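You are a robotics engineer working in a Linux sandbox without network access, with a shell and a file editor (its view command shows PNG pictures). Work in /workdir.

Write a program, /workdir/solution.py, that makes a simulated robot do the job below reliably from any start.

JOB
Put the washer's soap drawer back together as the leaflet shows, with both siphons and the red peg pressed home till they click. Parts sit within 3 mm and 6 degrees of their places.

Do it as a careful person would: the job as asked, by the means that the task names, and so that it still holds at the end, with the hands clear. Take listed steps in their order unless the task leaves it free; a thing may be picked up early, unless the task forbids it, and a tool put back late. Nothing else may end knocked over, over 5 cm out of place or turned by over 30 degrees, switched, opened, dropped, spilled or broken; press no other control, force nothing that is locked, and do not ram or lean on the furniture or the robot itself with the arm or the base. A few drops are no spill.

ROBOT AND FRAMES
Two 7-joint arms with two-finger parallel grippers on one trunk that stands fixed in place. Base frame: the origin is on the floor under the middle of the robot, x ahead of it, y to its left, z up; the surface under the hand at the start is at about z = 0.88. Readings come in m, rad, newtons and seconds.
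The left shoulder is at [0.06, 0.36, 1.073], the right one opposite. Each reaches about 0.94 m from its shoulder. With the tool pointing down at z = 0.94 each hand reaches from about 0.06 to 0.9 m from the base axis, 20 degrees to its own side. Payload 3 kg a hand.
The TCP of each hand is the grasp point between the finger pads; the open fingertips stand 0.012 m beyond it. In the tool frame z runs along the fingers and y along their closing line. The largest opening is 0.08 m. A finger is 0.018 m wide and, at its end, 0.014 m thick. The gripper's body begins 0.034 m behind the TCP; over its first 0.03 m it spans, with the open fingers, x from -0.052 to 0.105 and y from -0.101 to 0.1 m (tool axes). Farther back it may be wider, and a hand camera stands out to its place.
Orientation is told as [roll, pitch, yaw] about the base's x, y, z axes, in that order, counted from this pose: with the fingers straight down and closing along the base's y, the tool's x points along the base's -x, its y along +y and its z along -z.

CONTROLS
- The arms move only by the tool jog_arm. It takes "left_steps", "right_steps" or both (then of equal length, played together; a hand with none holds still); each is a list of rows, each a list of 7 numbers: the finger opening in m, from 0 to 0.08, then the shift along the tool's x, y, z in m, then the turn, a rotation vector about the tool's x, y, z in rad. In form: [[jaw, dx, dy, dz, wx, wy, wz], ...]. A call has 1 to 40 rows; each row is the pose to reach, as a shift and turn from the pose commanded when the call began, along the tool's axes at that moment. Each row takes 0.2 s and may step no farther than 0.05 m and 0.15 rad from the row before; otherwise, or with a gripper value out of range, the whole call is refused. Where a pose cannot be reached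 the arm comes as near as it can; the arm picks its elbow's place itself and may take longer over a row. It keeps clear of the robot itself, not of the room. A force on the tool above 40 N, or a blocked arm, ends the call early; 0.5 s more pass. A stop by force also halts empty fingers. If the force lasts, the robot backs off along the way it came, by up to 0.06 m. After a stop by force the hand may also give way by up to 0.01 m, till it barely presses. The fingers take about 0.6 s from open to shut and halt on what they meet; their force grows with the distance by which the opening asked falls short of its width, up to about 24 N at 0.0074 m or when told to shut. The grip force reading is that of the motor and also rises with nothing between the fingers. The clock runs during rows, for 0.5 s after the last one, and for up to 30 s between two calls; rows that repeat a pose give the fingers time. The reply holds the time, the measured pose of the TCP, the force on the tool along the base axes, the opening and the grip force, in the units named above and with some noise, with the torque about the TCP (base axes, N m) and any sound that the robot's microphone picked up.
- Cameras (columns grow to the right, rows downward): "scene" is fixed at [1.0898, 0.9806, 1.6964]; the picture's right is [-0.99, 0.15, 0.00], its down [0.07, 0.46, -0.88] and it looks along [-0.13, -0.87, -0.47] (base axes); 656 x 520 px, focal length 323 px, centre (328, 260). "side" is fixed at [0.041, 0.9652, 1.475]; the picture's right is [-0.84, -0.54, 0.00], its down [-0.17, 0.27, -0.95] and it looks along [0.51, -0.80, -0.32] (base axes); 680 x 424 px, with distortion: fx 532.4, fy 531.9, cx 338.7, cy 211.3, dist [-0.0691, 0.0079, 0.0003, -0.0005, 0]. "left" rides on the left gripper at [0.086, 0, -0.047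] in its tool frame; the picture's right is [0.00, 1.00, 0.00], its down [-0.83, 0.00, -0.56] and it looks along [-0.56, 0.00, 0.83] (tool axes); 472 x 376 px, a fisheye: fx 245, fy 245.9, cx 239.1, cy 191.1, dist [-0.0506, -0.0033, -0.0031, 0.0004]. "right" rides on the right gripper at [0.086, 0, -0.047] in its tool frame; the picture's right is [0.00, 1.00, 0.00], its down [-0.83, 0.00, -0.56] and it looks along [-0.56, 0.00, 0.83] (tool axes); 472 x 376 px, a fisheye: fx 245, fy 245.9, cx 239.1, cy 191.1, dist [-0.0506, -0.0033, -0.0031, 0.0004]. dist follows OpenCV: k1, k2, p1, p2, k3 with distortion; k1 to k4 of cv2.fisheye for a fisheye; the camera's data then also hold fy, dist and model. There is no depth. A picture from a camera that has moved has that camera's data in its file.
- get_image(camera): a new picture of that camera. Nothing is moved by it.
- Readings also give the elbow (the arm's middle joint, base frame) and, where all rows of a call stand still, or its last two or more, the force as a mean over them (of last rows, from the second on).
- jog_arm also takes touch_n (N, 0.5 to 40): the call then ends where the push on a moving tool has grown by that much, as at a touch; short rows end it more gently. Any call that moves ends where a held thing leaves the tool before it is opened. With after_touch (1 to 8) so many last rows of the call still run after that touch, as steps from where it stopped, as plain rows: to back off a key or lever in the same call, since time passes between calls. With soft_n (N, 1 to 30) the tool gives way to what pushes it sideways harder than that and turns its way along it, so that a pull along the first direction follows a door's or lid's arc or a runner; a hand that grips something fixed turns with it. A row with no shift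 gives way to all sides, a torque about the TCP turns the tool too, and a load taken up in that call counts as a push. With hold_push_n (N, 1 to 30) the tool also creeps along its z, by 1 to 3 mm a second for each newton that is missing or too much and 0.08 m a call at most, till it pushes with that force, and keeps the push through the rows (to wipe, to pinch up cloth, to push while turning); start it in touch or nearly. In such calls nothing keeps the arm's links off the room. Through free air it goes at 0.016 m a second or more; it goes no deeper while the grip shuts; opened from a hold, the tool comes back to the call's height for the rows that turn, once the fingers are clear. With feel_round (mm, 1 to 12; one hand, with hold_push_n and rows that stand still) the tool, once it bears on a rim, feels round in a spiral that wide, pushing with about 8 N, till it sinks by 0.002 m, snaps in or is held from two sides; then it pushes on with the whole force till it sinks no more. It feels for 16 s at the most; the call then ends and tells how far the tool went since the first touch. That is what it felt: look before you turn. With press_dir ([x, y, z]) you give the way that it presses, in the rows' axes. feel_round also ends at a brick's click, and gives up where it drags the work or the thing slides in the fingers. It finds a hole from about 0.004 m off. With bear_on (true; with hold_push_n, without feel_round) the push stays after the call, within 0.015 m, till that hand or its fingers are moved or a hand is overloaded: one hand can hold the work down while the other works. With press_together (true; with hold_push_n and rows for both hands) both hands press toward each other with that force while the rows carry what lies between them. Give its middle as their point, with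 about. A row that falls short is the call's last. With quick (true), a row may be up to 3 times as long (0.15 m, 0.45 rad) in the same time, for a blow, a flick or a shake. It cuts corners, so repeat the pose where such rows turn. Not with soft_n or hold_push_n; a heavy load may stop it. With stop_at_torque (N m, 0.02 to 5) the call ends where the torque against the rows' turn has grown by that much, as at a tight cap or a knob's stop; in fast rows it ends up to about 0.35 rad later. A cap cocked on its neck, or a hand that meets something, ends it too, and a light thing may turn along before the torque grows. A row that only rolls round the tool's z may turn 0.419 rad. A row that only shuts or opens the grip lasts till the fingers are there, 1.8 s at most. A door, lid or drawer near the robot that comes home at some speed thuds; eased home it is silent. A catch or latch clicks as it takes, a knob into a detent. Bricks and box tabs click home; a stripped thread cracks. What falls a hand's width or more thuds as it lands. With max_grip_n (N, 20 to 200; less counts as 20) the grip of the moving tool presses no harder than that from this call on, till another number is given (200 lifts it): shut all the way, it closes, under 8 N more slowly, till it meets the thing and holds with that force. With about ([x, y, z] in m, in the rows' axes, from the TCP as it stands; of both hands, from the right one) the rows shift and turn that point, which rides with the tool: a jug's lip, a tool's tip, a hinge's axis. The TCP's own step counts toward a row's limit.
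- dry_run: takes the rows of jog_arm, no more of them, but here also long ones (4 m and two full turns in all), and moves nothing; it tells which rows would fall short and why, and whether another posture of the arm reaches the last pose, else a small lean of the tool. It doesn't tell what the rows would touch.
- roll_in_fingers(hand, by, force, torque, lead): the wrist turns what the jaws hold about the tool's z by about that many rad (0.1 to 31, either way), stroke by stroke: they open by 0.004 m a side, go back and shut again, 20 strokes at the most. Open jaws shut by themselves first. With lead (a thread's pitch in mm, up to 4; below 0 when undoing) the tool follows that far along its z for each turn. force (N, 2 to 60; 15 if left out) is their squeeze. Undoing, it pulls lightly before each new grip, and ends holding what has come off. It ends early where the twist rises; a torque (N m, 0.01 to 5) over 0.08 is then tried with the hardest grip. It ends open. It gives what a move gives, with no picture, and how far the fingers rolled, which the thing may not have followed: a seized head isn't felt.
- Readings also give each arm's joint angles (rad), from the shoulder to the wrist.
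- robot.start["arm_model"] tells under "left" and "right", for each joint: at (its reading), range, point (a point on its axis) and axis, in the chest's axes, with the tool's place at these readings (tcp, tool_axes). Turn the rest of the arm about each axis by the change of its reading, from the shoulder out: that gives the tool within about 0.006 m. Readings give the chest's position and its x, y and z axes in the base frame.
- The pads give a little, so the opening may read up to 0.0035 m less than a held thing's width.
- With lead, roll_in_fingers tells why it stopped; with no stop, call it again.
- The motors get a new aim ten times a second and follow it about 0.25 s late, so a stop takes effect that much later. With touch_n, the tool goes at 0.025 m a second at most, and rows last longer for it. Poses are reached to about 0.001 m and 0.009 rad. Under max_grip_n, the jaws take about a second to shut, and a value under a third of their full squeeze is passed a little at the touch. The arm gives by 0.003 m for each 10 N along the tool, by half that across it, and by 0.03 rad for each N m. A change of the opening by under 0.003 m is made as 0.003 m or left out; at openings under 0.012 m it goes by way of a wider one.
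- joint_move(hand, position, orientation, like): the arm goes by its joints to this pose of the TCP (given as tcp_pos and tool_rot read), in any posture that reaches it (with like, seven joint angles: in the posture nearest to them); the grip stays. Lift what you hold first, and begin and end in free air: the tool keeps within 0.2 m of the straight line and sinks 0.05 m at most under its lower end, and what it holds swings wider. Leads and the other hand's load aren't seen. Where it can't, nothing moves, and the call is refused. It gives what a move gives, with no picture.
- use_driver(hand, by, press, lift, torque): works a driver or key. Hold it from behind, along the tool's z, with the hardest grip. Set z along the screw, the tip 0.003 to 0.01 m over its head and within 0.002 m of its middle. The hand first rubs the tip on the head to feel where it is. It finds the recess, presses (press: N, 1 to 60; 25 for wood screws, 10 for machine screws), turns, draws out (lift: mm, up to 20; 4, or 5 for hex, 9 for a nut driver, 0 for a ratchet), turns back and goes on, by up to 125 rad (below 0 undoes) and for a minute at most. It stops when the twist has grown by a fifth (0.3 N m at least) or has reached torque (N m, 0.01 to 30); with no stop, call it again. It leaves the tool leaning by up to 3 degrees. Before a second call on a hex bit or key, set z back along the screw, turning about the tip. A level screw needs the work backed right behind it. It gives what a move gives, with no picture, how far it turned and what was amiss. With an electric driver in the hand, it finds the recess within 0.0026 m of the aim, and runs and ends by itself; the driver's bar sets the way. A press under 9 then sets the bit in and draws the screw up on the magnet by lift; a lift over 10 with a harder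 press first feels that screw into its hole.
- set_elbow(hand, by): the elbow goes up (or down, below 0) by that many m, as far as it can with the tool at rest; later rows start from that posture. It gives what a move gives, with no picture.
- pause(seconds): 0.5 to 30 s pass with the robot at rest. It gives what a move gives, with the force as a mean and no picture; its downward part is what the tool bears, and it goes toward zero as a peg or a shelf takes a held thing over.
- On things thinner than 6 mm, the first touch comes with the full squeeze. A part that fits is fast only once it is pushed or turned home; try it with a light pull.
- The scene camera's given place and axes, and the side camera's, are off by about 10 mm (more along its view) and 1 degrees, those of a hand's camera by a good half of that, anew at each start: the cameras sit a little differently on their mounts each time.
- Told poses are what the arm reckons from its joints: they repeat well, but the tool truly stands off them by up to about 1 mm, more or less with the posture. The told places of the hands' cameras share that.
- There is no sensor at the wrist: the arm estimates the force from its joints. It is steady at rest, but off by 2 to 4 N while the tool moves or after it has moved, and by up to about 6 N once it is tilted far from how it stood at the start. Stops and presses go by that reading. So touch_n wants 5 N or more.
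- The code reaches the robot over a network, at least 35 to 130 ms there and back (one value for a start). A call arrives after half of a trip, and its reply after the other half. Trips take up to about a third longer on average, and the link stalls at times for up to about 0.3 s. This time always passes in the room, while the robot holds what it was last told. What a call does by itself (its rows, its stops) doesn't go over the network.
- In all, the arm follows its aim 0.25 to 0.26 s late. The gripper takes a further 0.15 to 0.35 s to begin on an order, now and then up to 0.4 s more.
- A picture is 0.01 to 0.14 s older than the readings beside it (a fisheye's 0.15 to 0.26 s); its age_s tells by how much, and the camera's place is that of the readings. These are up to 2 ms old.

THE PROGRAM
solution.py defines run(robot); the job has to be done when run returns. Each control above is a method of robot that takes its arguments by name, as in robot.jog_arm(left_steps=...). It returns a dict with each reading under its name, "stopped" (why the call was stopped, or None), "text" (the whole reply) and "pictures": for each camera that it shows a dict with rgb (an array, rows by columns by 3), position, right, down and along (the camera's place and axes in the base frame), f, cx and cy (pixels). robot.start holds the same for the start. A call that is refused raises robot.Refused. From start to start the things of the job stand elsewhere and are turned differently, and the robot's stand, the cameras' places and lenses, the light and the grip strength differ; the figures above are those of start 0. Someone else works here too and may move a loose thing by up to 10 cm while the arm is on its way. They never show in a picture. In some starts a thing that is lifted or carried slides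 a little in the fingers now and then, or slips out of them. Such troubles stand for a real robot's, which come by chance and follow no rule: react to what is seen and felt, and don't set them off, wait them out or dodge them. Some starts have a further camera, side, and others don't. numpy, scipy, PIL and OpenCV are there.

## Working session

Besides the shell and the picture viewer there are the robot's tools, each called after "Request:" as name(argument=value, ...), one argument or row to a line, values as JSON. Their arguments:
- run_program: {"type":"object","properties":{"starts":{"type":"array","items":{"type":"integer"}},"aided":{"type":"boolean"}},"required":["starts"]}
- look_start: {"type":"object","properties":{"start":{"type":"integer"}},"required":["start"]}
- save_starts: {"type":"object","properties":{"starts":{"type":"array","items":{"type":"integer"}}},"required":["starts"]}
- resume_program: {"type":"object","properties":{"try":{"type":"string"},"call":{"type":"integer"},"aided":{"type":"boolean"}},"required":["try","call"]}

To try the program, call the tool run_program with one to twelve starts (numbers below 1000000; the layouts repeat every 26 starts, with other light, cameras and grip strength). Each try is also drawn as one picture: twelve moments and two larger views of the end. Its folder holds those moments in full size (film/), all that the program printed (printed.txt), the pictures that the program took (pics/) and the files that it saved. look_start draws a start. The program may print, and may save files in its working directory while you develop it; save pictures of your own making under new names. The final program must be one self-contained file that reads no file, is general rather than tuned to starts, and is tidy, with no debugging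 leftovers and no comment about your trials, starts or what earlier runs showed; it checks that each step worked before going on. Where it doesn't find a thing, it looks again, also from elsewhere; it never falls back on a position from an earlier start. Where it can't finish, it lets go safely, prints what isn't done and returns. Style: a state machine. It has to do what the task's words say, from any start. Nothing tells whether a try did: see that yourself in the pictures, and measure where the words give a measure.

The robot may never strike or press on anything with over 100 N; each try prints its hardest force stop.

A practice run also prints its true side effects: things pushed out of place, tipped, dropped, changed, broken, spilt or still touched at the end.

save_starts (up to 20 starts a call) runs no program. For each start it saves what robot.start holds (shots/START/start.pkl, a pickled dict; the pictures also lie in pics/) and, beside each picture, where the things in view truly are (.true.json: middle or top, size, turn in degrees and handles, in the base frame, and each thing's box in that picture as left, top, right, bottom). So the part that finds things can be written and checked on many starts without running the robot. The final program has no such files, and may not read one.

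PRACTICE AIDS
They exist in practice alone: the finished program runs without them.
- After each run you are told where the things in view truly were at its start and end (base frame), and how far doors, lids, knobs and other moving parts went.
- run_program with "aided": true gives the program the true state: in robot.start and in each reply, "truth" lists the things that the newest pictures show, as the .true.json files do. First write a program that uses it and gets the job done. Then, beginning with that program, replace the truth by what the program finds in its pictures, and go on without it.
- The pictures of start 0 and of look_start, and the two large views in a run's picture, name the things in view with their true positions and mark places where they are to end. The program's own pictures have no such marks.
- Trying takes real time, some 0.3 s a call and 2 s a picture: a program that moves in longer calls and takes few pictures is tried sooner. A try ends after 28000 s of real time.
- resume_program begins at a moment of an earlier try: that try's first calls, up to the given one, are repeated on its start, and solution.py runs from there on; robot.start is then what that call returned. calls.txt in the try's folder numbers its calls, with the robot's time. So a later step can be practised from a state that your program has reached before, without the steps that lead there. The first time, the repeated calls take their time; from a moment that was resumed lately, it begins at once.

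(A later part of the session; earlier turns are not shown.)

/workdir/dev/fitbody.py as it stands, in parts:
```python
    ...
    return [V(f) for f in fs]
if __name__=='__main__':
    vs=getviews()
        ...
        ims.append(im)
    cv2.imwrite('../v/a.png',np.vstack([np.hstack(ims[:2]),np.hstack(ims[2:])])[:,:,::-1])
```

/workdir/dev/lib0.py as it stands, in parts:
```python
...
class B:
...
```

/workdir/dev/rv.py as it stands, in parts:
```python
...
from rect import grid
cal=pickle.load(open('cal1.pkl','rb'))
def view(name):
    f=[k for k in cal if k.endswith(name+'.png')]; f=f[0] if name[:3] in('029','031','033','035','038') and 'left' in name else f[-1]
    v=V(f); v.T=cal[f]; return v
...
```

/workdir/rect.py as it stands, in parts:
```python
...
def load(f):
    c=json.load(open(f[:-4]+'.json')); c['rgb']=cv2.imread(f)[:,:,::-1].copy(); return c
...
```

View /workdir/v/a.png

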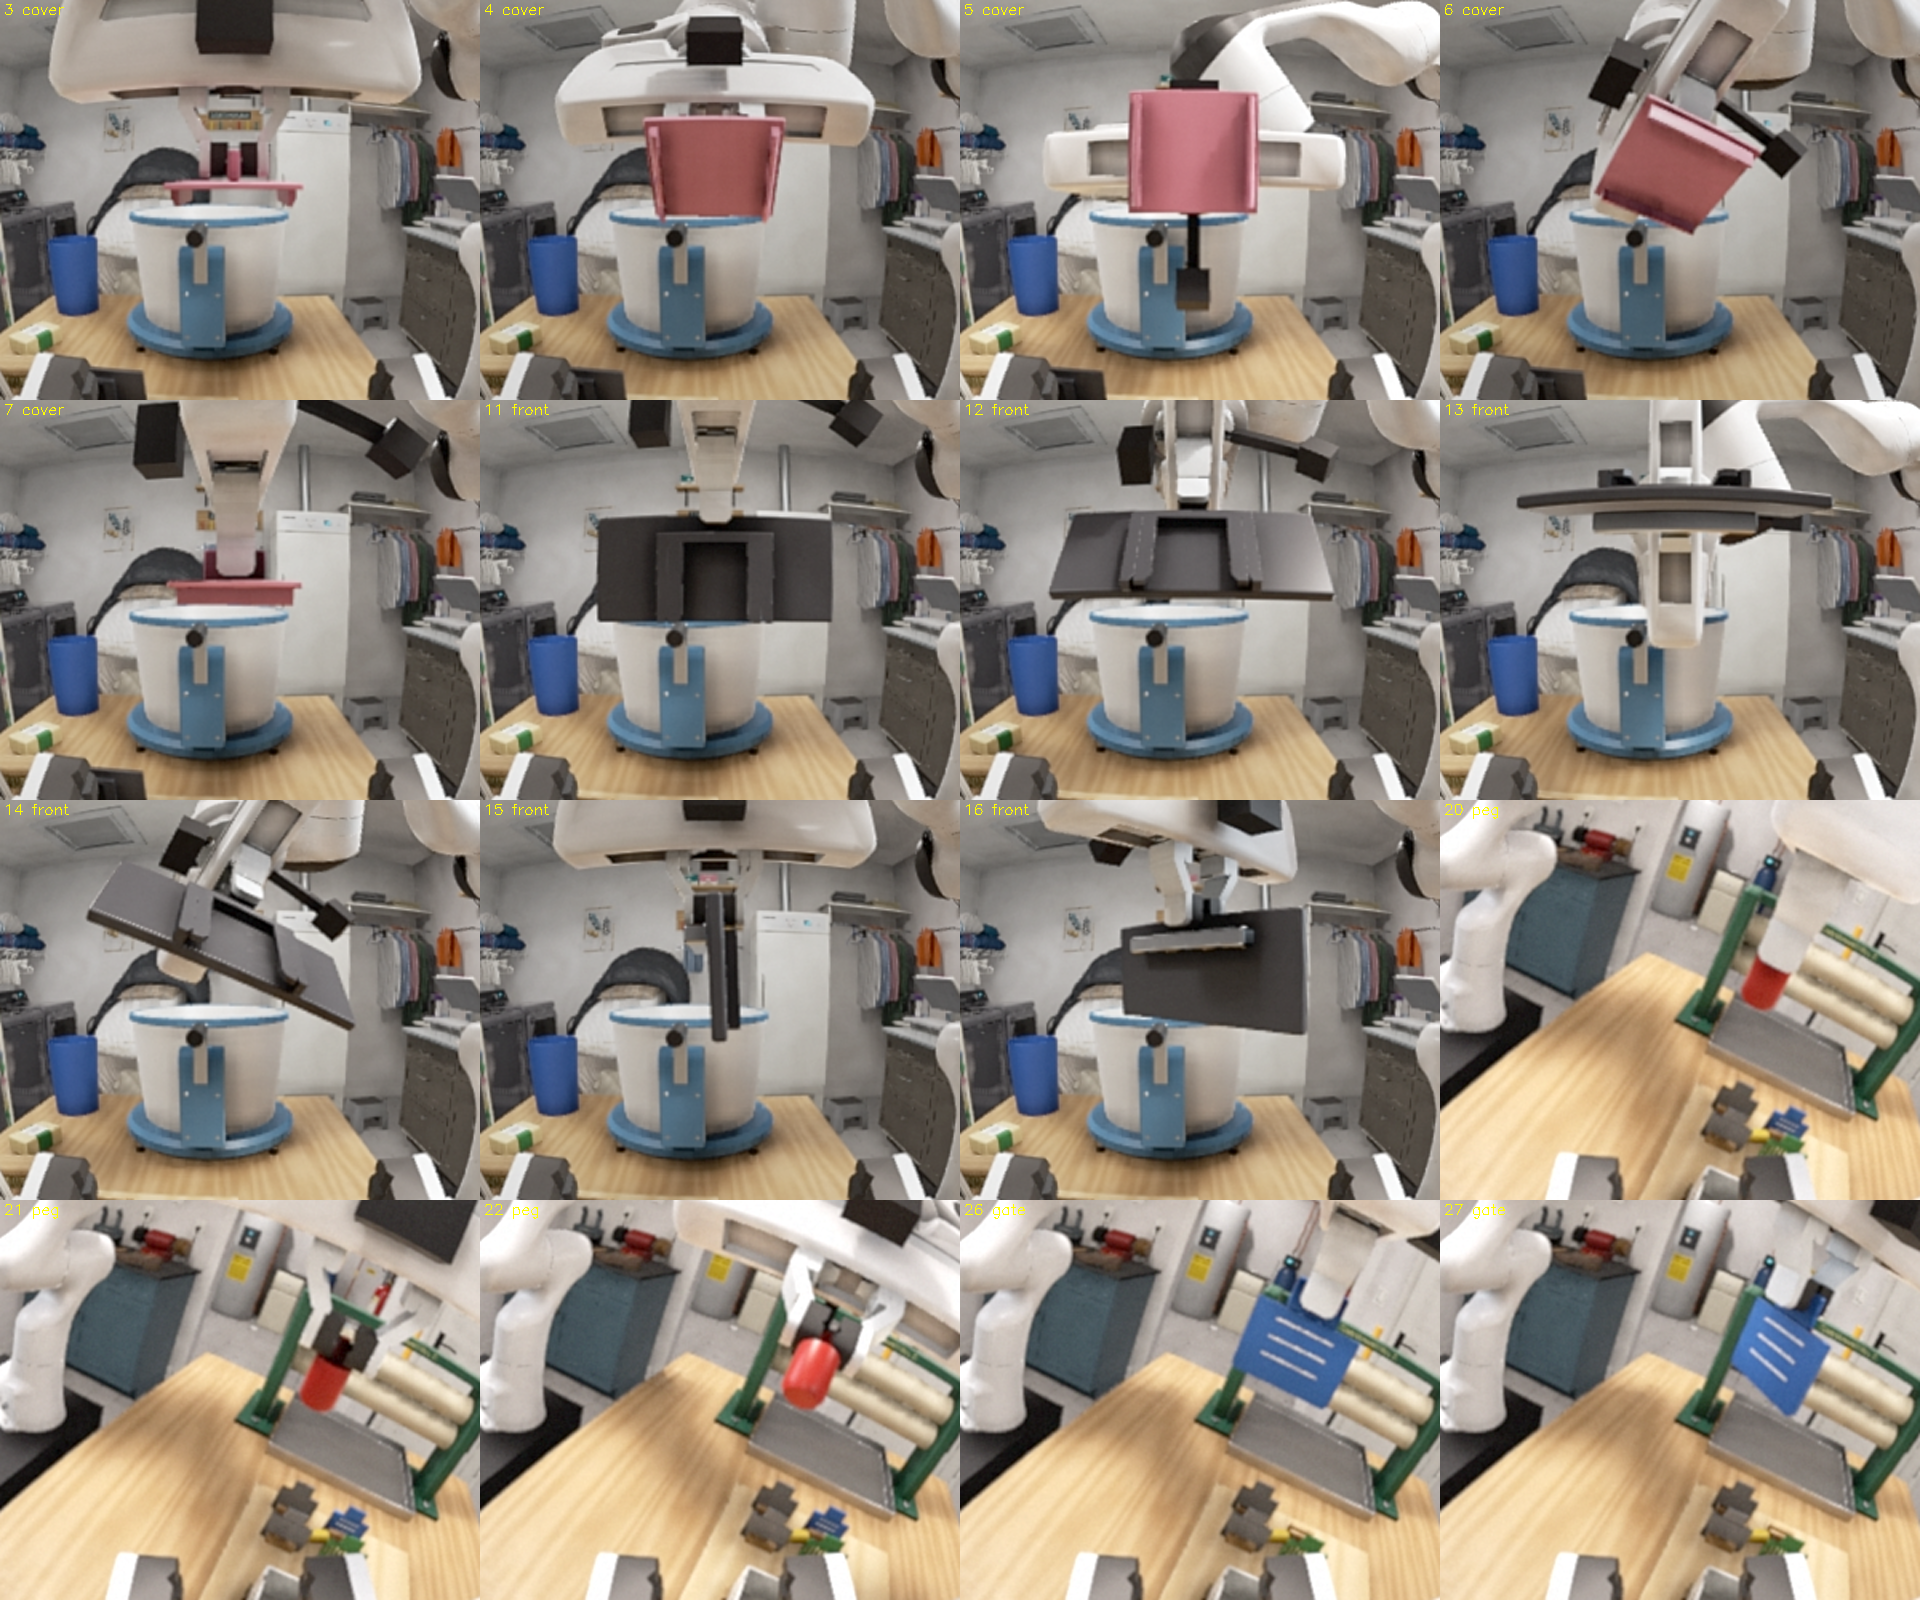

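View /workdir/v/b.png

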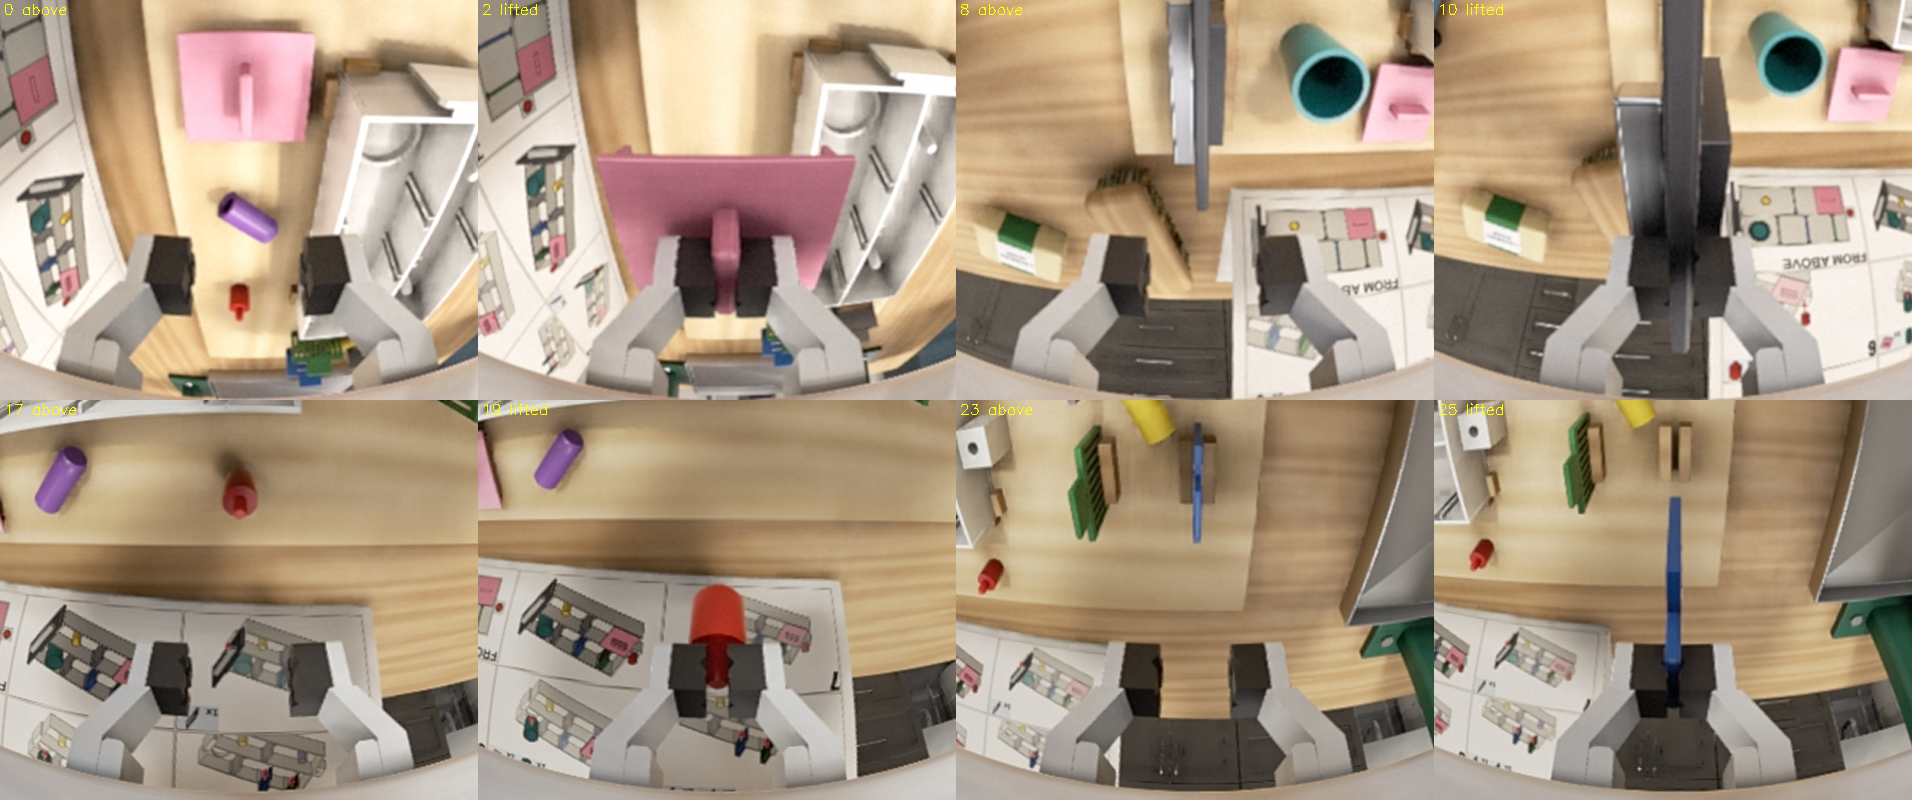

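```bash
cd /workdir; mkdir -p src; cat > src/a_geom.py <<'E'
import itertools
import math

import cv2
import numpy as np
from scipy.spatial.transform import Rotation

# ---------------------------------------------------------------------------
# Poses (4 x 4 matrices; most helpers also take stacks of them)
# ---------------------------------------------------------------------------

MM = 0.001
DEG = math.pi / 180
EX, EY, EZ = np.eye(3)
HANDS = ("left", "right")
OTHER = {"left": "right", "right": "left"}
TOOL_DOWN = np.diag([-1.0, 1.0, -1.0])


def pose(position=(0, 0, 0), axes=np.eye(3)):
    position, axes = np.asarray(position, float), np.asarray(axes, float)
    out = np.zeros(np.broadcast_shapes(position.shape[:-1], axes.shape[:-2]) + (4, 4))
    out[..., :3, :3], out[..., :3, 3], out[..., 3, 3] = axes, position, 1
    return out


def turn(vector):
    vector = np.asarray(vector, float)
    return Rotation.from_rotvec(vector.reshape(-1, 3)).as_matrix().reshape(vector.shape + (3,))


def turn_vector(axes):
    return Rotation.from_matrix(axes.reshape(-1, 3, 3)).as_rotvec().reshape(axes.shape[:-1])


def inverse(t):
    back = np.swapaxes(t[..., :3, :3], -1, -2)
    return pose(-(back @ t[..., :3, 3:])[..., 0], back)


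def apply(t, points):
    return points @ np.swapaxes(t[..., :3, :3], -1, -2) + t[..., None, :3, 3]


def spot(t, point):
    return t[..., :3, :3] @ np.asarray(point, float) + t[..., :3, 3]


def nudge(six):
    six = np.asarray(six, float)
    return pose(six[..., :3], turn(six[..., 3:]))


def difference(a, b):
    """The shift and turn that lead from pose a to pose b, in the axes of a."""
    between = inverse(a) @ b
    return np.concatenate([between[..., :3, 3], turn_vector(between[..., :3, :3])], -1)


def shifted(t, by):
    return pose(t[..., :3, 3] + by, t[..., :3, :3])


def unit(v):
    return v / (np.linalg.norm(v, axis=-1, keepdims=True) + 1e-12)


def axes_from(z, x):
    z = unit(np.asarray(z, float))
    x = unit(x - z * np.sum(x * z, -1, keepdims=True))
    return np.stack([x, np.cross(z, x), np.broadcast_to(z, x.shape)], -1)


def size(v):
    return np.linalg.norm(v, axis=-1)


# ---------------------------------------------------------------------------
# Solids made of boxes: distances and rays
# ---------------------------------------------------------------------------

class Boxes:
    """Oriented boxes. frames may carry leading axes: one set of boxes for each of several poses."""

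    def __init__(self, frames, halves):
        self.frames, self.halves = frames, halves

    @staticmethod
    def spanning(spans):
        """From rows of x0, x1, y0, y1, z0, z1 in mm."""
        spans = np.array(spans, float).reshape(-1, 3, 2) * MM
        return Boxes(pose(spans.mean(2)), np.abs(spans[..., 1] - spans[..., 0]) / 2)

    @staticmethod
    def around(x, y, z0, z1, radius, count=4):
        """An upright cylinder (mm) as a star of boxes."""
        axes = turn(np.arange(count)[:, None] * math.pi / count * EZ)
        half = np.array([radius, radius * math.tan(math.pi / 2 / count), (z1 - z0) / 2]) * MM
        return Boxes(pose(np.array([x, y, (z0 + z1) / 2]) * MM, axes), np.tile(half, (count, 1)))

    @staticmethod
    def join(sets):
        sets = [s for s in sets if s is not None] or [Boxes.spanning([])]
        lead = np.broadcast_shapes(*[s.frames.shape[:-3] for s in sets])
        return Boxes(np.concatenate([np.broadcast_to(s.frames, lead + s.frames.shape[-3:]) for s in sets], -3),
                     np.concatenate([s.halves for s in sets]))

    def at(self, t):
        return Boxes(t[..., None, :, :] @ self.frames, self.halves)

    def grown(self, by):
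        return Boxes(self.frames, np.maximum(self.halves + by, 0.1 * MM))

    def corners(self):
        signs = np.array(list(itertools.product((-1, 1), repeat=3)))
        points = apply(self.frames, signs * self.halves[:, None])
        return points.reshape(points.shape[:-3] + (-1, 3))

    def distance(self, points):
        """Signed distance of points (..., 3) from each box: (..., boxes)."""
        back = inverse(self.frames)
        local = (points @ back[:, :3, :3].reshape(-1, 3).T).reshape(points.shape[:-1] + (-1, 3)) + back[:, :3, 3]
        over = np.abs(local) - self.halves
        return size(np.maximum(over, 0)) + np.minimum(over.max(-1), 0)

    def gap(self, fixed, enough=0.03):
        """The least gap to the fixed boxes for each pose, by separating axes; below 0 where they overlap."""
        lead = self.frames.shape[:-3]
        frames = self.frames.reshape((-1,) + self.frames.shape[-3:])
        out = np.full(len(frames), float(enough))
        if not len(fixed.halves) or not frames.size:
            return out.reshape(lead)
        for start in range(0, len(frames), 400):
            some = frames[start:start + 400]
            n, i, j = np.nonzero(fixed.distance(some[..., :3, 3]) - size(self.halves)[:, None] < enough)
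            between = inverse(some)[n, i] @ fixed.frames[j]
            r, t, a, b = between[:, :3, :3], between[:, :3, 3], self.halves[i], fixed.halves[j]
            q = np.abs(r)
            best = np.maximum((np.abs(t) - a - np.einsum("nij,nj->ni", q, b)).max(1),
                              (np.abs(np.einsum("nij,ni->nj", r, t)) - b - np.einsum("nij,ni->nj", q, a)).max(1))
            near = best < enough
            n, r, q, t, a, b, best = n[near], r[near], q[near], t[near], a[near], b[near], best[near]
            u, v = [1, 2, 0], [2, 0, 1]
            apart = (np.abs(t[:, v, None] * r[:, u] - t[:, u, None] * r[:, v])
                     - a[:, u, None] * q[:, v] - a[:, v, None] * q[:, u]
                     - b[:, None, u] * q[:, :, v] - b[:, None, v] * q[:, :, u])
            sine = np.sqrt(np.maximum(1 - r * r, 1e-12))
            best = np.maximum(best, np.where(sine > 0.02, apart / sine, -1).reshape(-1, 9).max(1, initial=-1))
            np.minimum.at(out, start + n, best)
        return out.reshape(lead)

    def depth(self, origins, rays):
        """How far each ray (n, 3) runs before it is in a box, for each pose; inf where it meets none."""
        back = inverse(self.frames).astype(np.float32)
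        origins = np.broadcast_to(origins, rays.shape).T.astype(np.float32)
        rays = rays.T.astype(np.float32)
        out = np.full(self.frames.shape[:-3] + (rays.shape[1],), np.inf, np.float32)
        for k, half in enumerate(self.halves.astype(np.float32)):
            axes = back[..., k, :3, :3]
            steps = 1 / (axes @ rays + np.float32(1e-9))
            middle = -(axes @ origins + back[..., k, :3, 3:]) * steps
            reach = np.abs(steps) * half[:, None]
            enter, leave = np.maximum((middle - reach).max(-2), 0), (middle + reach).min(-2)
            np.minimum(out, np.where(enter < leave, enter, np.inf), out=out)
        return out


class Shape:
    """A rigid thing of boxes and turned bodies (mm), with points along its edges for the cameras.

    A turned body is (x, y, profile), the profile being (z, radius) pairs from the bottom up and, for a
    hollow, down again inside. Each edge point has a direction and the normals of its two faces.
    """

    FACETS = 36

    def __init__(self, boxes=(), turned=(), step=2.5):
        flat = Boxes.spanning(boxes)
        outer, inner, edges = [flat], [flat.grown(-0.15 * MM)], [self._box_edges(flat, step * MM)]
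        for x, y, profile in turned:
            edges.append(self._turned_edges(x, y, np.array(profile, float), step))
            for (z0, r0), (z1, r1) in zip(profile, profile[1:]):
                if z1 - z0 > 3:
                    outer.append(Boxes.around(x, y, z0, z1, max(r0, r1)))
                    inner.append(Boxes.around(x, y, z0 + 0.2, z1 - 0.2, 0.9 * min(r0, r1)))
                elif z1 > z0:
                    outer.append(Boxes.around(x, y, z0, z1, (r0 + r1) / 2))
        self.solid, self.core = Boxes.join(outer), Boxes.join(inner)
        self.points, self.along, self.face_a, self.face_b = np.concatenate(edges, 1)
        self.sharp = np.sum(self.face_a * self.face_b, 1) < 0.3
        self.middle = (self.points.min(0) + self.points.max(0)) / 2
        self.radius = size(self.points - self.middle).max()

    @staticmethod
    def _box_edges(flat, step):
        rows = [np.zeros((4, 0, 3))]
        for frame, half in zip(flat.frames, flat.halves):
            for k, sa, sb in itertools.product(range(3), (-1, 1), (-1, 1)):
                t, a, b = np.eye(3)[k], sa * np.eye(3)[k - 1], sb * np.eye(3)[k - 2]
                count = max(1, int(2 * half[k] / step + 0.37))
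                points = frame[:3, 3] + (a + b) * half + np.outer((np.arange(count) + 0.5) / count * 2 - 1, t * half)
                beside = points[:, None] + 0.4 * MM * np.array([a - b, b - a, a + b])
                points = points[flat.distance(beside).min((1, 2)) > 0]
                rows.append(np.stack(np.broadcast_arrays(points, t, a, b)))
        return np.concatenate(rows, 1)

    def _turned_edges(self, x, y, profile, step):
        angles = np.arange(self.FACETS) * 2 * math.pi / self.FACETS
        out, before, after = [np.stack([np.cos(angles + d), np.sin(angles + d), 0 * angles], 1)
                              for d in (0, -math.pi / self.FACETS, math.pi / self.FACETS)]
        profile = np.vstack([[profile[0, 0], 0], profile, [profile[-1, 0], 0]])
        ways = unit(np.diff(profile, axis=0))
        rows = []
        for k in range(1, len(profile) - 1):
            (z, r), (a, b) = profile[k], ways[k - 1:k + 1]
            if a[1] * b[0] - a[0] * b[1] > 0:
                rows.append(np.stack([(np.array([x, y, z]) + r * out) * MM, np.cross(EZ, out),
                                      a[0] * out - a[1] * EZ, b[0] * out - b[1] * EZ]))
            if b[0] > 0.5:
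                count = max(1, int(size(profile[k + 1] - profile[k]) / step + 0.37))
                for share in (np.arange(count) + 0.5) / count:
                    z, r = profile[k] + share * (profile[k + 1] - profile[k])
                    rows.append(np.stack([(np.array([x, y, z]) + r * out) * MM, b[0] * EZ + b[1] * out,
                                          b[0] * before - b[1] * EZ, b[0] * after - b[1] * EZ]))
        return np.concatenate(rows, 1)

E
cat > src/c_view.py <<'E'

# ---------------------------------------------------------------------------
# Pictures, and fitting shapes to their edges
# ---------------------------------------------------------------------------

class View:
    """A picture of a hand's camera. frame is the camera's pose, hides is what may stand in its way."""

    def __init__(self, picture, hand, tool, jaw):
        self.hand, self.tool, self.jaw = hand, tool, jaw
        self.rgb = np.asarray(picture["rgb"])
        self.smooth = cv2.GaussianBlur(self.rgb.astype(np.float32), (0, 0), 0.6)
        self.focal = np.array([picture["f"], picture.get("fy", picture["f"])])
        self.centre = np.array([picture["cx"], picture["cy"]])
        self.bend = np.array(picture.get("dist", np.zeros(4)), float)[:4]
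        u, _, vt = np.linalg.svd(np.array([picture["right"], picture["down"], picture["along"]], float).T)
        self.told = pose(picture["position"], u @ vt)
        self.frame = self.told
        self.hides = Boxes.join([])
        self._tints = {}

    @property
    def eye(self):
        return self.frame[:3, 3]

    def _bent(self, angle):
        square = angle * angle
        return angle * (1 + square * np.polyval(self.bend[::-1], square))

    def pixels(self, points):
        local = (points - self.eye) @ self.frame[:3, :3]
        off = size(local[..., :2])[..., None] + 1e-12
        angle = np.minimum(np.arctan2(off, local[..., 2:]), 1.4)
        return self.centre + self.focal * self._bent(angle) * local[..., :2] / off

    def rays(self, pixels):
        flat = (pixels - self.centre) / self.focal
        off = size(flat)[..., None] + 1e-12
        angle = off.copy()
        for _ in range(8):
            angle += off - self._bent(angle)
        return np.concatenate([np.sin(angle) * flat / off, np.cos(angle)], -1) @ self.frame[:3, :3].T

    def inside(self, pixels):
        limit = np.array(self.rgb.shape[1::-1]) - 4
        return np.all((pixels > 3) & (pixels < limit), -1) & (size((pixels - self.centre) / self.focal) < 0.96)

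    def clear(self, points, boxes=None):
        """Whether nothing known stands between the camera and each point."""
        rays = self.eye - points
        return (boxes or self.hides).depth(points, unit(rays)) > size(rays)

    def sample(self, image, pixels):
        pixels = pixels.astype(np.float32)
        return cv2.remap(image, pixels[..., 0], pixels[..., 1], cv2.INTER_LINEAR, borderMode=cv2.BORDER_REPLICATE)

    def tint(self, colour):
        """How well each pixel shows that colour, from 0 to 1."""
        if colour not in self._tints:
            self._tints[colour] = colour_match(self.smooth, colour)
        return self._tints[colour]


class Edges:
    """The points of a shape's edges that a view shows, and where the picture has them."""

    def __init__(self, view, shape, t, reach, colour=None, creases=True):
        self.view = view
        toward = unit(spot(inverse(t), view.eye) - shape.points)
        a, b = np.sum(toward * shape.face_a, 1), np.sum(toward * shape.face_b, 1)
        outline = a * b < 0
        pick = np.nonzero(outline | (shape.sharp & (np.minimum(a, b) > 0) & creases))[0]
        pick = pick[np.abs(np.sum(toward[pick] * shape.along[pick], 1)) < 0.97]
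        pick = pick[view.inside(view.pixels(apply(t, shape.points[pick])))]
        pick = pick[np.isinf(shape.core.depth(shape.points[pick], toward[pick]))]
        pick = pick[view.clear(apply(t, shape.points[pick] + toward[pick] * MM))]
        outward = unit(shape.face_a[pick] + shape.face_b[pick])
        if not creases:
            free = np.isinf(shape.core.depth(shape.points[pick] + outward * MM, -toward[pick]))
            pick, outward = pick[free], outward[free]
        self.index, self.points = pick, shape.points[pick]
        self.normal, self.found, self.weight = np.zeros((len(pick), 2)), np.zeros((len(pick), 2)), np.zeros(len(pick))
        if len(pick):
            pixels = view.pixels(apply(t, self.points))
            along = unit(view.pixels(apply(t, self.points + 0.1 * MM * shape.along[pick])) - pixels)
            self.normal = along[:, ::-1] * (-1, 1)
            out = view.pixels(apply(t, self.points + 0.1 * MM * outward)) - pixels
            self.normal *= np.where(np.sum(out * self.normal, 1) < 0, -1, 1)[:, None]
            self._search(pixels, along, reach, colour, outline[pick] & (not creases))

    def _search(self, pixels, along, reach, colour, bordering):
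        steps = np.arange(-reach - 2, reach + 2.01, 0.25)
        line = pixels[:, None] + steps[:, None] * self.normal[:, None]
        profile = sum(self.view.sample(self.view.smooth, line + k * along[:, None]) for k in (-1, 0, 1)) / 3
        slope = size(profile[:, 4:] - profile[:, :-4])[:, 5:-5]
        steps, middle = steps[8:-8], slope[:, 1:-1]
        score = middle * (middle >= slope[:, :-2]) * (middle > slope[:, 2:]) * np.exp(-0.5 * (steps / reach) ** 2)
        if colour:
            tint = self.view.sample(self.view.tint(colour), line)
            step = np.clip((tint[:, :-16] - tint[:, 16:] - 0.1) / 0.4, 0, 1)
            score *= np.where(bordering[:, None], step, 1)
        rows, best = np.arange(len(pixels)), score.argmax(1)
        before, peak, after = slope[rows, best], slope[rows, best + 1], slope[rows, best + 2]
        offset = steps[best] + 0.25 * np.clip(0.5 * (before - after) / (before - 2 * peak + after - 1e-9), -1, 1)
        self.found = pixels + offset[:, None] * self.normal
        self.weight = np.clip((score[rows, best] - 4) / 10, 0, 1)

    def misses(self, t):
        return np.sum((self.view.pixels(apply(t, self.points)) - self.found) * self.normal, -1)

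    def system(self, t, tolerance):
        """Normal equations for a small shift and turn of t along its own axes."""
        miss = self.misses(t)
        slopes = (self.misses(t @ nudge(np.eye(6) * 1e-5)) - miss) / 1e-5
        weight = self.weight / (1 + (miss / tolerance) ** 2) ** 2 / EDGE_NOISE ** 2
        return (slopes * weight) @ slopes.T, (slopes * weight) @ miss


EDGE_NOISE = 0.8


class Fit:
    """A shape's pose, fitted to the edges in some views, starting from and held near a guess.

    The spread tells how far the pose may differ from the guess: six numbers along and about the axes of
    the frame `about` (the shape's own if not given). support is the share of edge points that agree.
    """

    def __init__(self, views, shape, guess, spread, about=None, reaches=(4, 2.5, 1.5, 1.5), start=None, **how):
        link = np.eye(4) if about is None else inverse(about) @ guess
        carry = np.zeros((6, 6))
        carry[:3, :3] = carry[3:, 3:] = link[:3, :3]
        carry[:3, 3:] = np.cross(link[:3, 3], link[:3, :3].T).T
        prior = carry.T @ np.diag(np.asarray(spread, float) ** -2.0) @ carry
        self.pose = guess if start is None else start
        for reach in reaches:
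            self.edges = [Edges(view, shape, self.pose, reach, **how) for view in views]
            for _ in range(3):
                systems = [e.system(self.pose, max(0.6, reach * 0.6)) for e in self.edges]
                self.knowledge = sum((s[0] for s in systems), np.zeros((6, 6)))
                pull = sum(s[1] for s in systems) + prior @ difference(guess, self.pose)
                self.pose = self.pose @ nudge(-np.linalg.solve(self.knowledge + prior, pull))
        agree = np.concatenate([(np.abs(e.misses(self.pose)) < 0.9) * (e.weight > 0.3) for e in self.edges] + [[]])
        self.count = len(agree)
        self.support = agree.sum() / max(self.count, 1)

E
cat > dev/fitparts.py <<'E'
import pickle,glob,json,sys
exec(open('../src/a_geom.py').read()); exec(open('../src/c_view.py').read())
np.set_printoptions(precision=2,suppress=True,linewidth=150)
he=pickle.load(open('he0.pkl','rb')); cal=pickle.load(open('cal1.pkl','rb'))
log=pickle.load(open('../runs/008_start0/log.pkl','rb'))
def fingers(j):
    j=j*500
    return Boxes.spanning([(-10,10,s*(j-0.5),s*(j+15),-10,13) for s in(1,-1)]+[(-11,11,s*(j+8),s*(j+27),-35,-5) for s in(1,-1)]+[(-20,20,-104,104,-105,-33)])
def lv(i):
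    tag,c,p,L,R,jaw=log[i]; T={'left':pose(*L),'right':pose(*R)}
    v=View(p,c,T[c],0); v.frame=v.told@nudge(he[c]); v.T=T
    v.hides=Boxes.join([fingers(max(jaw[h],0.006)).at(T[h]) for h in T]); return v
def fv(name,run='006'):
    f=f'../runs/{run}_start0/pics/{name}.png'; p=json.load(open(f[:-4]+'.json')); p['rgb']=cv2.imread(f)[:,:,::-1].copy()
    v=View(p,name[4:],None,0); v.frame=cal[f]; tool=v.frame@inverse(pose([.086,0,-.047],np.array([[0,1,0],[-.827,0,-.562],[-.562,0,.827]]).T)); v.hides=fingers(.08).grown(.004).at(tool); return v
def draw(items,out,sc=3,cols=4,half=80):
    ims=[]
    for v,sh,t in items:
        e=Edges(v,sh,t,1.5); c=np.clip(v.pixels(spot(t,sh.middle)).astype(int),half,np.array([472,376])-half)-half
        im=(255*(v.rgb/255.)**.7).astype(np.uint8)[c[1]:c[1]+2*half,c[0]:c[0]+2*half]; im=cv2.resize(im,None,fx=sc,fy=sc,interpolation=cv2.INTER_CUBIC)
        for u in v.pixels(apply(t,e.points)): cv2.circle(im,tuple(np.round(((u-c+.5)*sc-.5)*8).astype(int).tolist()),7,(0,255,0),-1,cv2.LINE_AA,3)
        ims.append(im)
    while len(ims)%cols: ims.append(ims[0]*0)
    cv2.imwrite(out,np.vstack([np.hstack(ims[k:k+cols]) for k in range(0,len(ims),cols)])[:,:,::-1])
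def pfit(mk,G,groups,fixed=()):
    "groups: list of [view,pose,spread]; every view has its own pose"
    keys=[k for k in G if k not in fixed]; G=dict(G); G0=dict(G); cur=[g[1] for g in groups]
    for reach in (6,4,3,2,2,1.5,1.5,1.5,1.5):
        sh=mk(**G); shs=[mk(**{**G,k:G[k]+1e-3}) for k in keys]; nk=len(keys); H=np.eye(nk)/(0.3 if reach>3 else 1.5)**2; b=H@np.array([G[k]-G0[k] for k in keys])*0.3; 
        for j,(v,t0,sp) in enumerate(groups):
            cur[j]=Fit([v],sh,t0,sp,reaches=(reach,),start=cur[j]).pose; t=cur[j]
            e=Edges(v,sh,t,reach); m=e.misses(t); w=e.weight/(1+(m/max(.5,reach*.4))**2)**2/.5**2
            Jp=(e.misses(t@nudge(np.eye(6)*1e-5))-m)/1e-5; P0=e.points; Jg=[]
            for s in shs:
                e.points=s.points[e.index] if len(s.points)==len(sh.points) else P0; Jg.append((e.misses(t)-m)/1e-3)
            Jg=np.array(Jg); A=(Jp*w)@Jp.T+np.diag(np.array(sp)**-2.); B=(Jg*w)@Jp.T
            H+=(Jg*w)@Jg.T-B@np.linalg.solve(A,B.T); b+=(Jg*w)@m
        d=-np.linalg.solve(H,b)
        for k,x in zip(keys,d): G[k]+=x
    sd=np.sqrt(np.diag(np.linalg.inv(H)))
    print({k:f'{G[k]:.2f}~{s:.2f}' for k,s in zip(keys,sd)})
    for g,t in zip(groups,cur): print('   ',difference(g[1],t)*1000)
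    return [(g[0],mk(**G),t) for g,t in zip(groups,cur)]
RZ=lambda a: turn(EZ*a*DEG)
SP=[.002]*3+[.01]*3
def held(idx,h,i0,t0):
    g=inverse(pose(*log[i0][3 if h=='left' else 4]))@t0
    return [[v,v.T[h]@g,SP] for v in map(lv,idx)]
if __name__=='__main__':
    items=[]
    def cover(L,W,z0,z1,rl,ri,ro,fl,fw,H,zb): return Shape([(-L,L,-W,W,z0,z1),(-rl,rl,ri,ro,zb,z0),(-rl,rl,-ro,-ri,zb,z0),(-fl,fl,-fw,fw,z1,H)],step=1.5)
    t=pose([.765,-.105,.889],RZ(-90))
    items+=pfit(cover,dict(L=30,W=31.5,z0=8,z1=11,rl=27,ri=25.5,ro=28.7,fl=15,fw=3,H=27,zb=0),held([3,4,5,6,7,2],'right',1,t)+[[fv(n),t,[.001]*3+[.003]*3] for n in('042_right','014_right','012_right','040_right','009_right')]+[[lv(0),t,[.001]*3+[.003]*3]],fixed=('H',))
    draw(items,'../v/a.png')
    def front(T,W,H,fd,fw,fh,lt,li,gi,ft,hd,hw,h0,h1): return Shape([(0,T,-W,W,0,H),(-fd,0,-fw,fw,ft,fh)]+[b for s in(1,-1) for b in((-fd,0,s*gi,s*fw,0,ft),(-fd,-fd+lt,s*li,s*gi,0,ft))]+[(T,hd,-hw,hw,h0,h1)],step=2)
    t=pose([.735,-.2475,.889],RZ(-90))
    items=pfit(front,dict(T=7,W=72,H=64,fd=8,fw=33,fh=53,lt=3.5,li=19,gi=27,ft=46,hd=19,hw=40,h0=42,h1=52),[[v,t_,[.003]*3+[.03]*3] for v,t_,_ in held([11,12,13,14,15,16],'right',9,t)]+[[fv(n),t,[.002]*3+[.01]*3] for n in('026_right','028_right','030_right','033_right','035_right','037_right')])
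    draw(items,'../v/b.png',sc=2,half=120)
E
cd dev; time python3 fitparts.py
```

```text
{'L': '34.30~0.08', 'W': '35.99~0.09', 'z0': '5.86~0.12', 'z1': '6.20~0.10', 'rl': '29.54~0.13', 'ri': '28.69~0.09', 'ro': '31.95~0.12', 'fl': '18.07~0.15', 'fw': '2.42~0.03', 'zb': '-5.37~0.19'}
    [  2.42   0.07   0.75  -5.34 -10.5    0.36]
    [ 1.72 -0.13 -1.24 -3.39 -0.44 -2.8 ]
    [ 1.79 -0.15 -4.54 -0.65 -2.77 -3.18]
    [ -2.34  -1.17  -3.41 -14.07  -0.65  -7.1 ]
    [  0.95   0.62  -1.63  18.81 -12.12   2.58]
    [ 3.32  0.46  1.7  -3.69  4.87 -6.46]
    [-1.32 -0.09 -1.1  -0.34  0.27  0.27]
    [ 1.05 -0.88 -1.39 -0.84  0.04 -0.03]
    [ 2.33 -1.23 -0.22  1.59  1.92  0.1 ]
    [ 0.35  0.13 -2.09  0.5  -1.57 -1.55]
    [ 0.62 -1.28 -0.66 -0.62  0.14 -0.41]
    [ 1.53  0.55 -1.17  2.81 -2.71  1.7 ]
{'T': '5.70~0.05', 'W': '59.92~0.28', 'H': '57.04~0.29', 'fd': '6.46~0.07', 'fw': '29.97~0.16', 'fh': '46.67~0.38', 'lt': '0.38~0.17', 'li': '14.04~0.11', 'gi': '22.65~0.30', 'ft': '38.13~0.43', 'hd': '13.80~0.10', 'hw': '35.82~0.42', 'h0': '40.35~0.78', 'h1': '46.34~0.33'}
    [-1.16 -0.48 -4.45 -3.87  1.16 -5.18]
    [  2.54  -0.28  -1.38  21.12 115.92 -19.22]
    [-1.06 -0.44  0.1   2.52 42.64 -2.71]
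    [  1.43  -2.3   -1.72 -35.73  45.14  25.43]
    [ 0.89  1.16  0.8  -0.22 37.83 23.93]
    [ 3.57  5.75 -3.16 -9.54 61.1  16.9 ]
    [-1.15  0.43  1.92 -1.77  5.9   2.55]
    [  0.47   0.55  -2.32  -0.01 -19.89   1.72]
    [-0.5   1.27  2.3  -2.08 -4.98  6.19]
    [  0.15   1.29   0.95  -1.41  -0.65 -10.71]
    [-2.85  0.04 -1.64 -0.53 -6.46  4.57]
    [-2.88 -1.16 -1.   -0.07 14.25  1.7 ]
real	0m3.740s
user	0m3.588s
sys	0m0.186s
```

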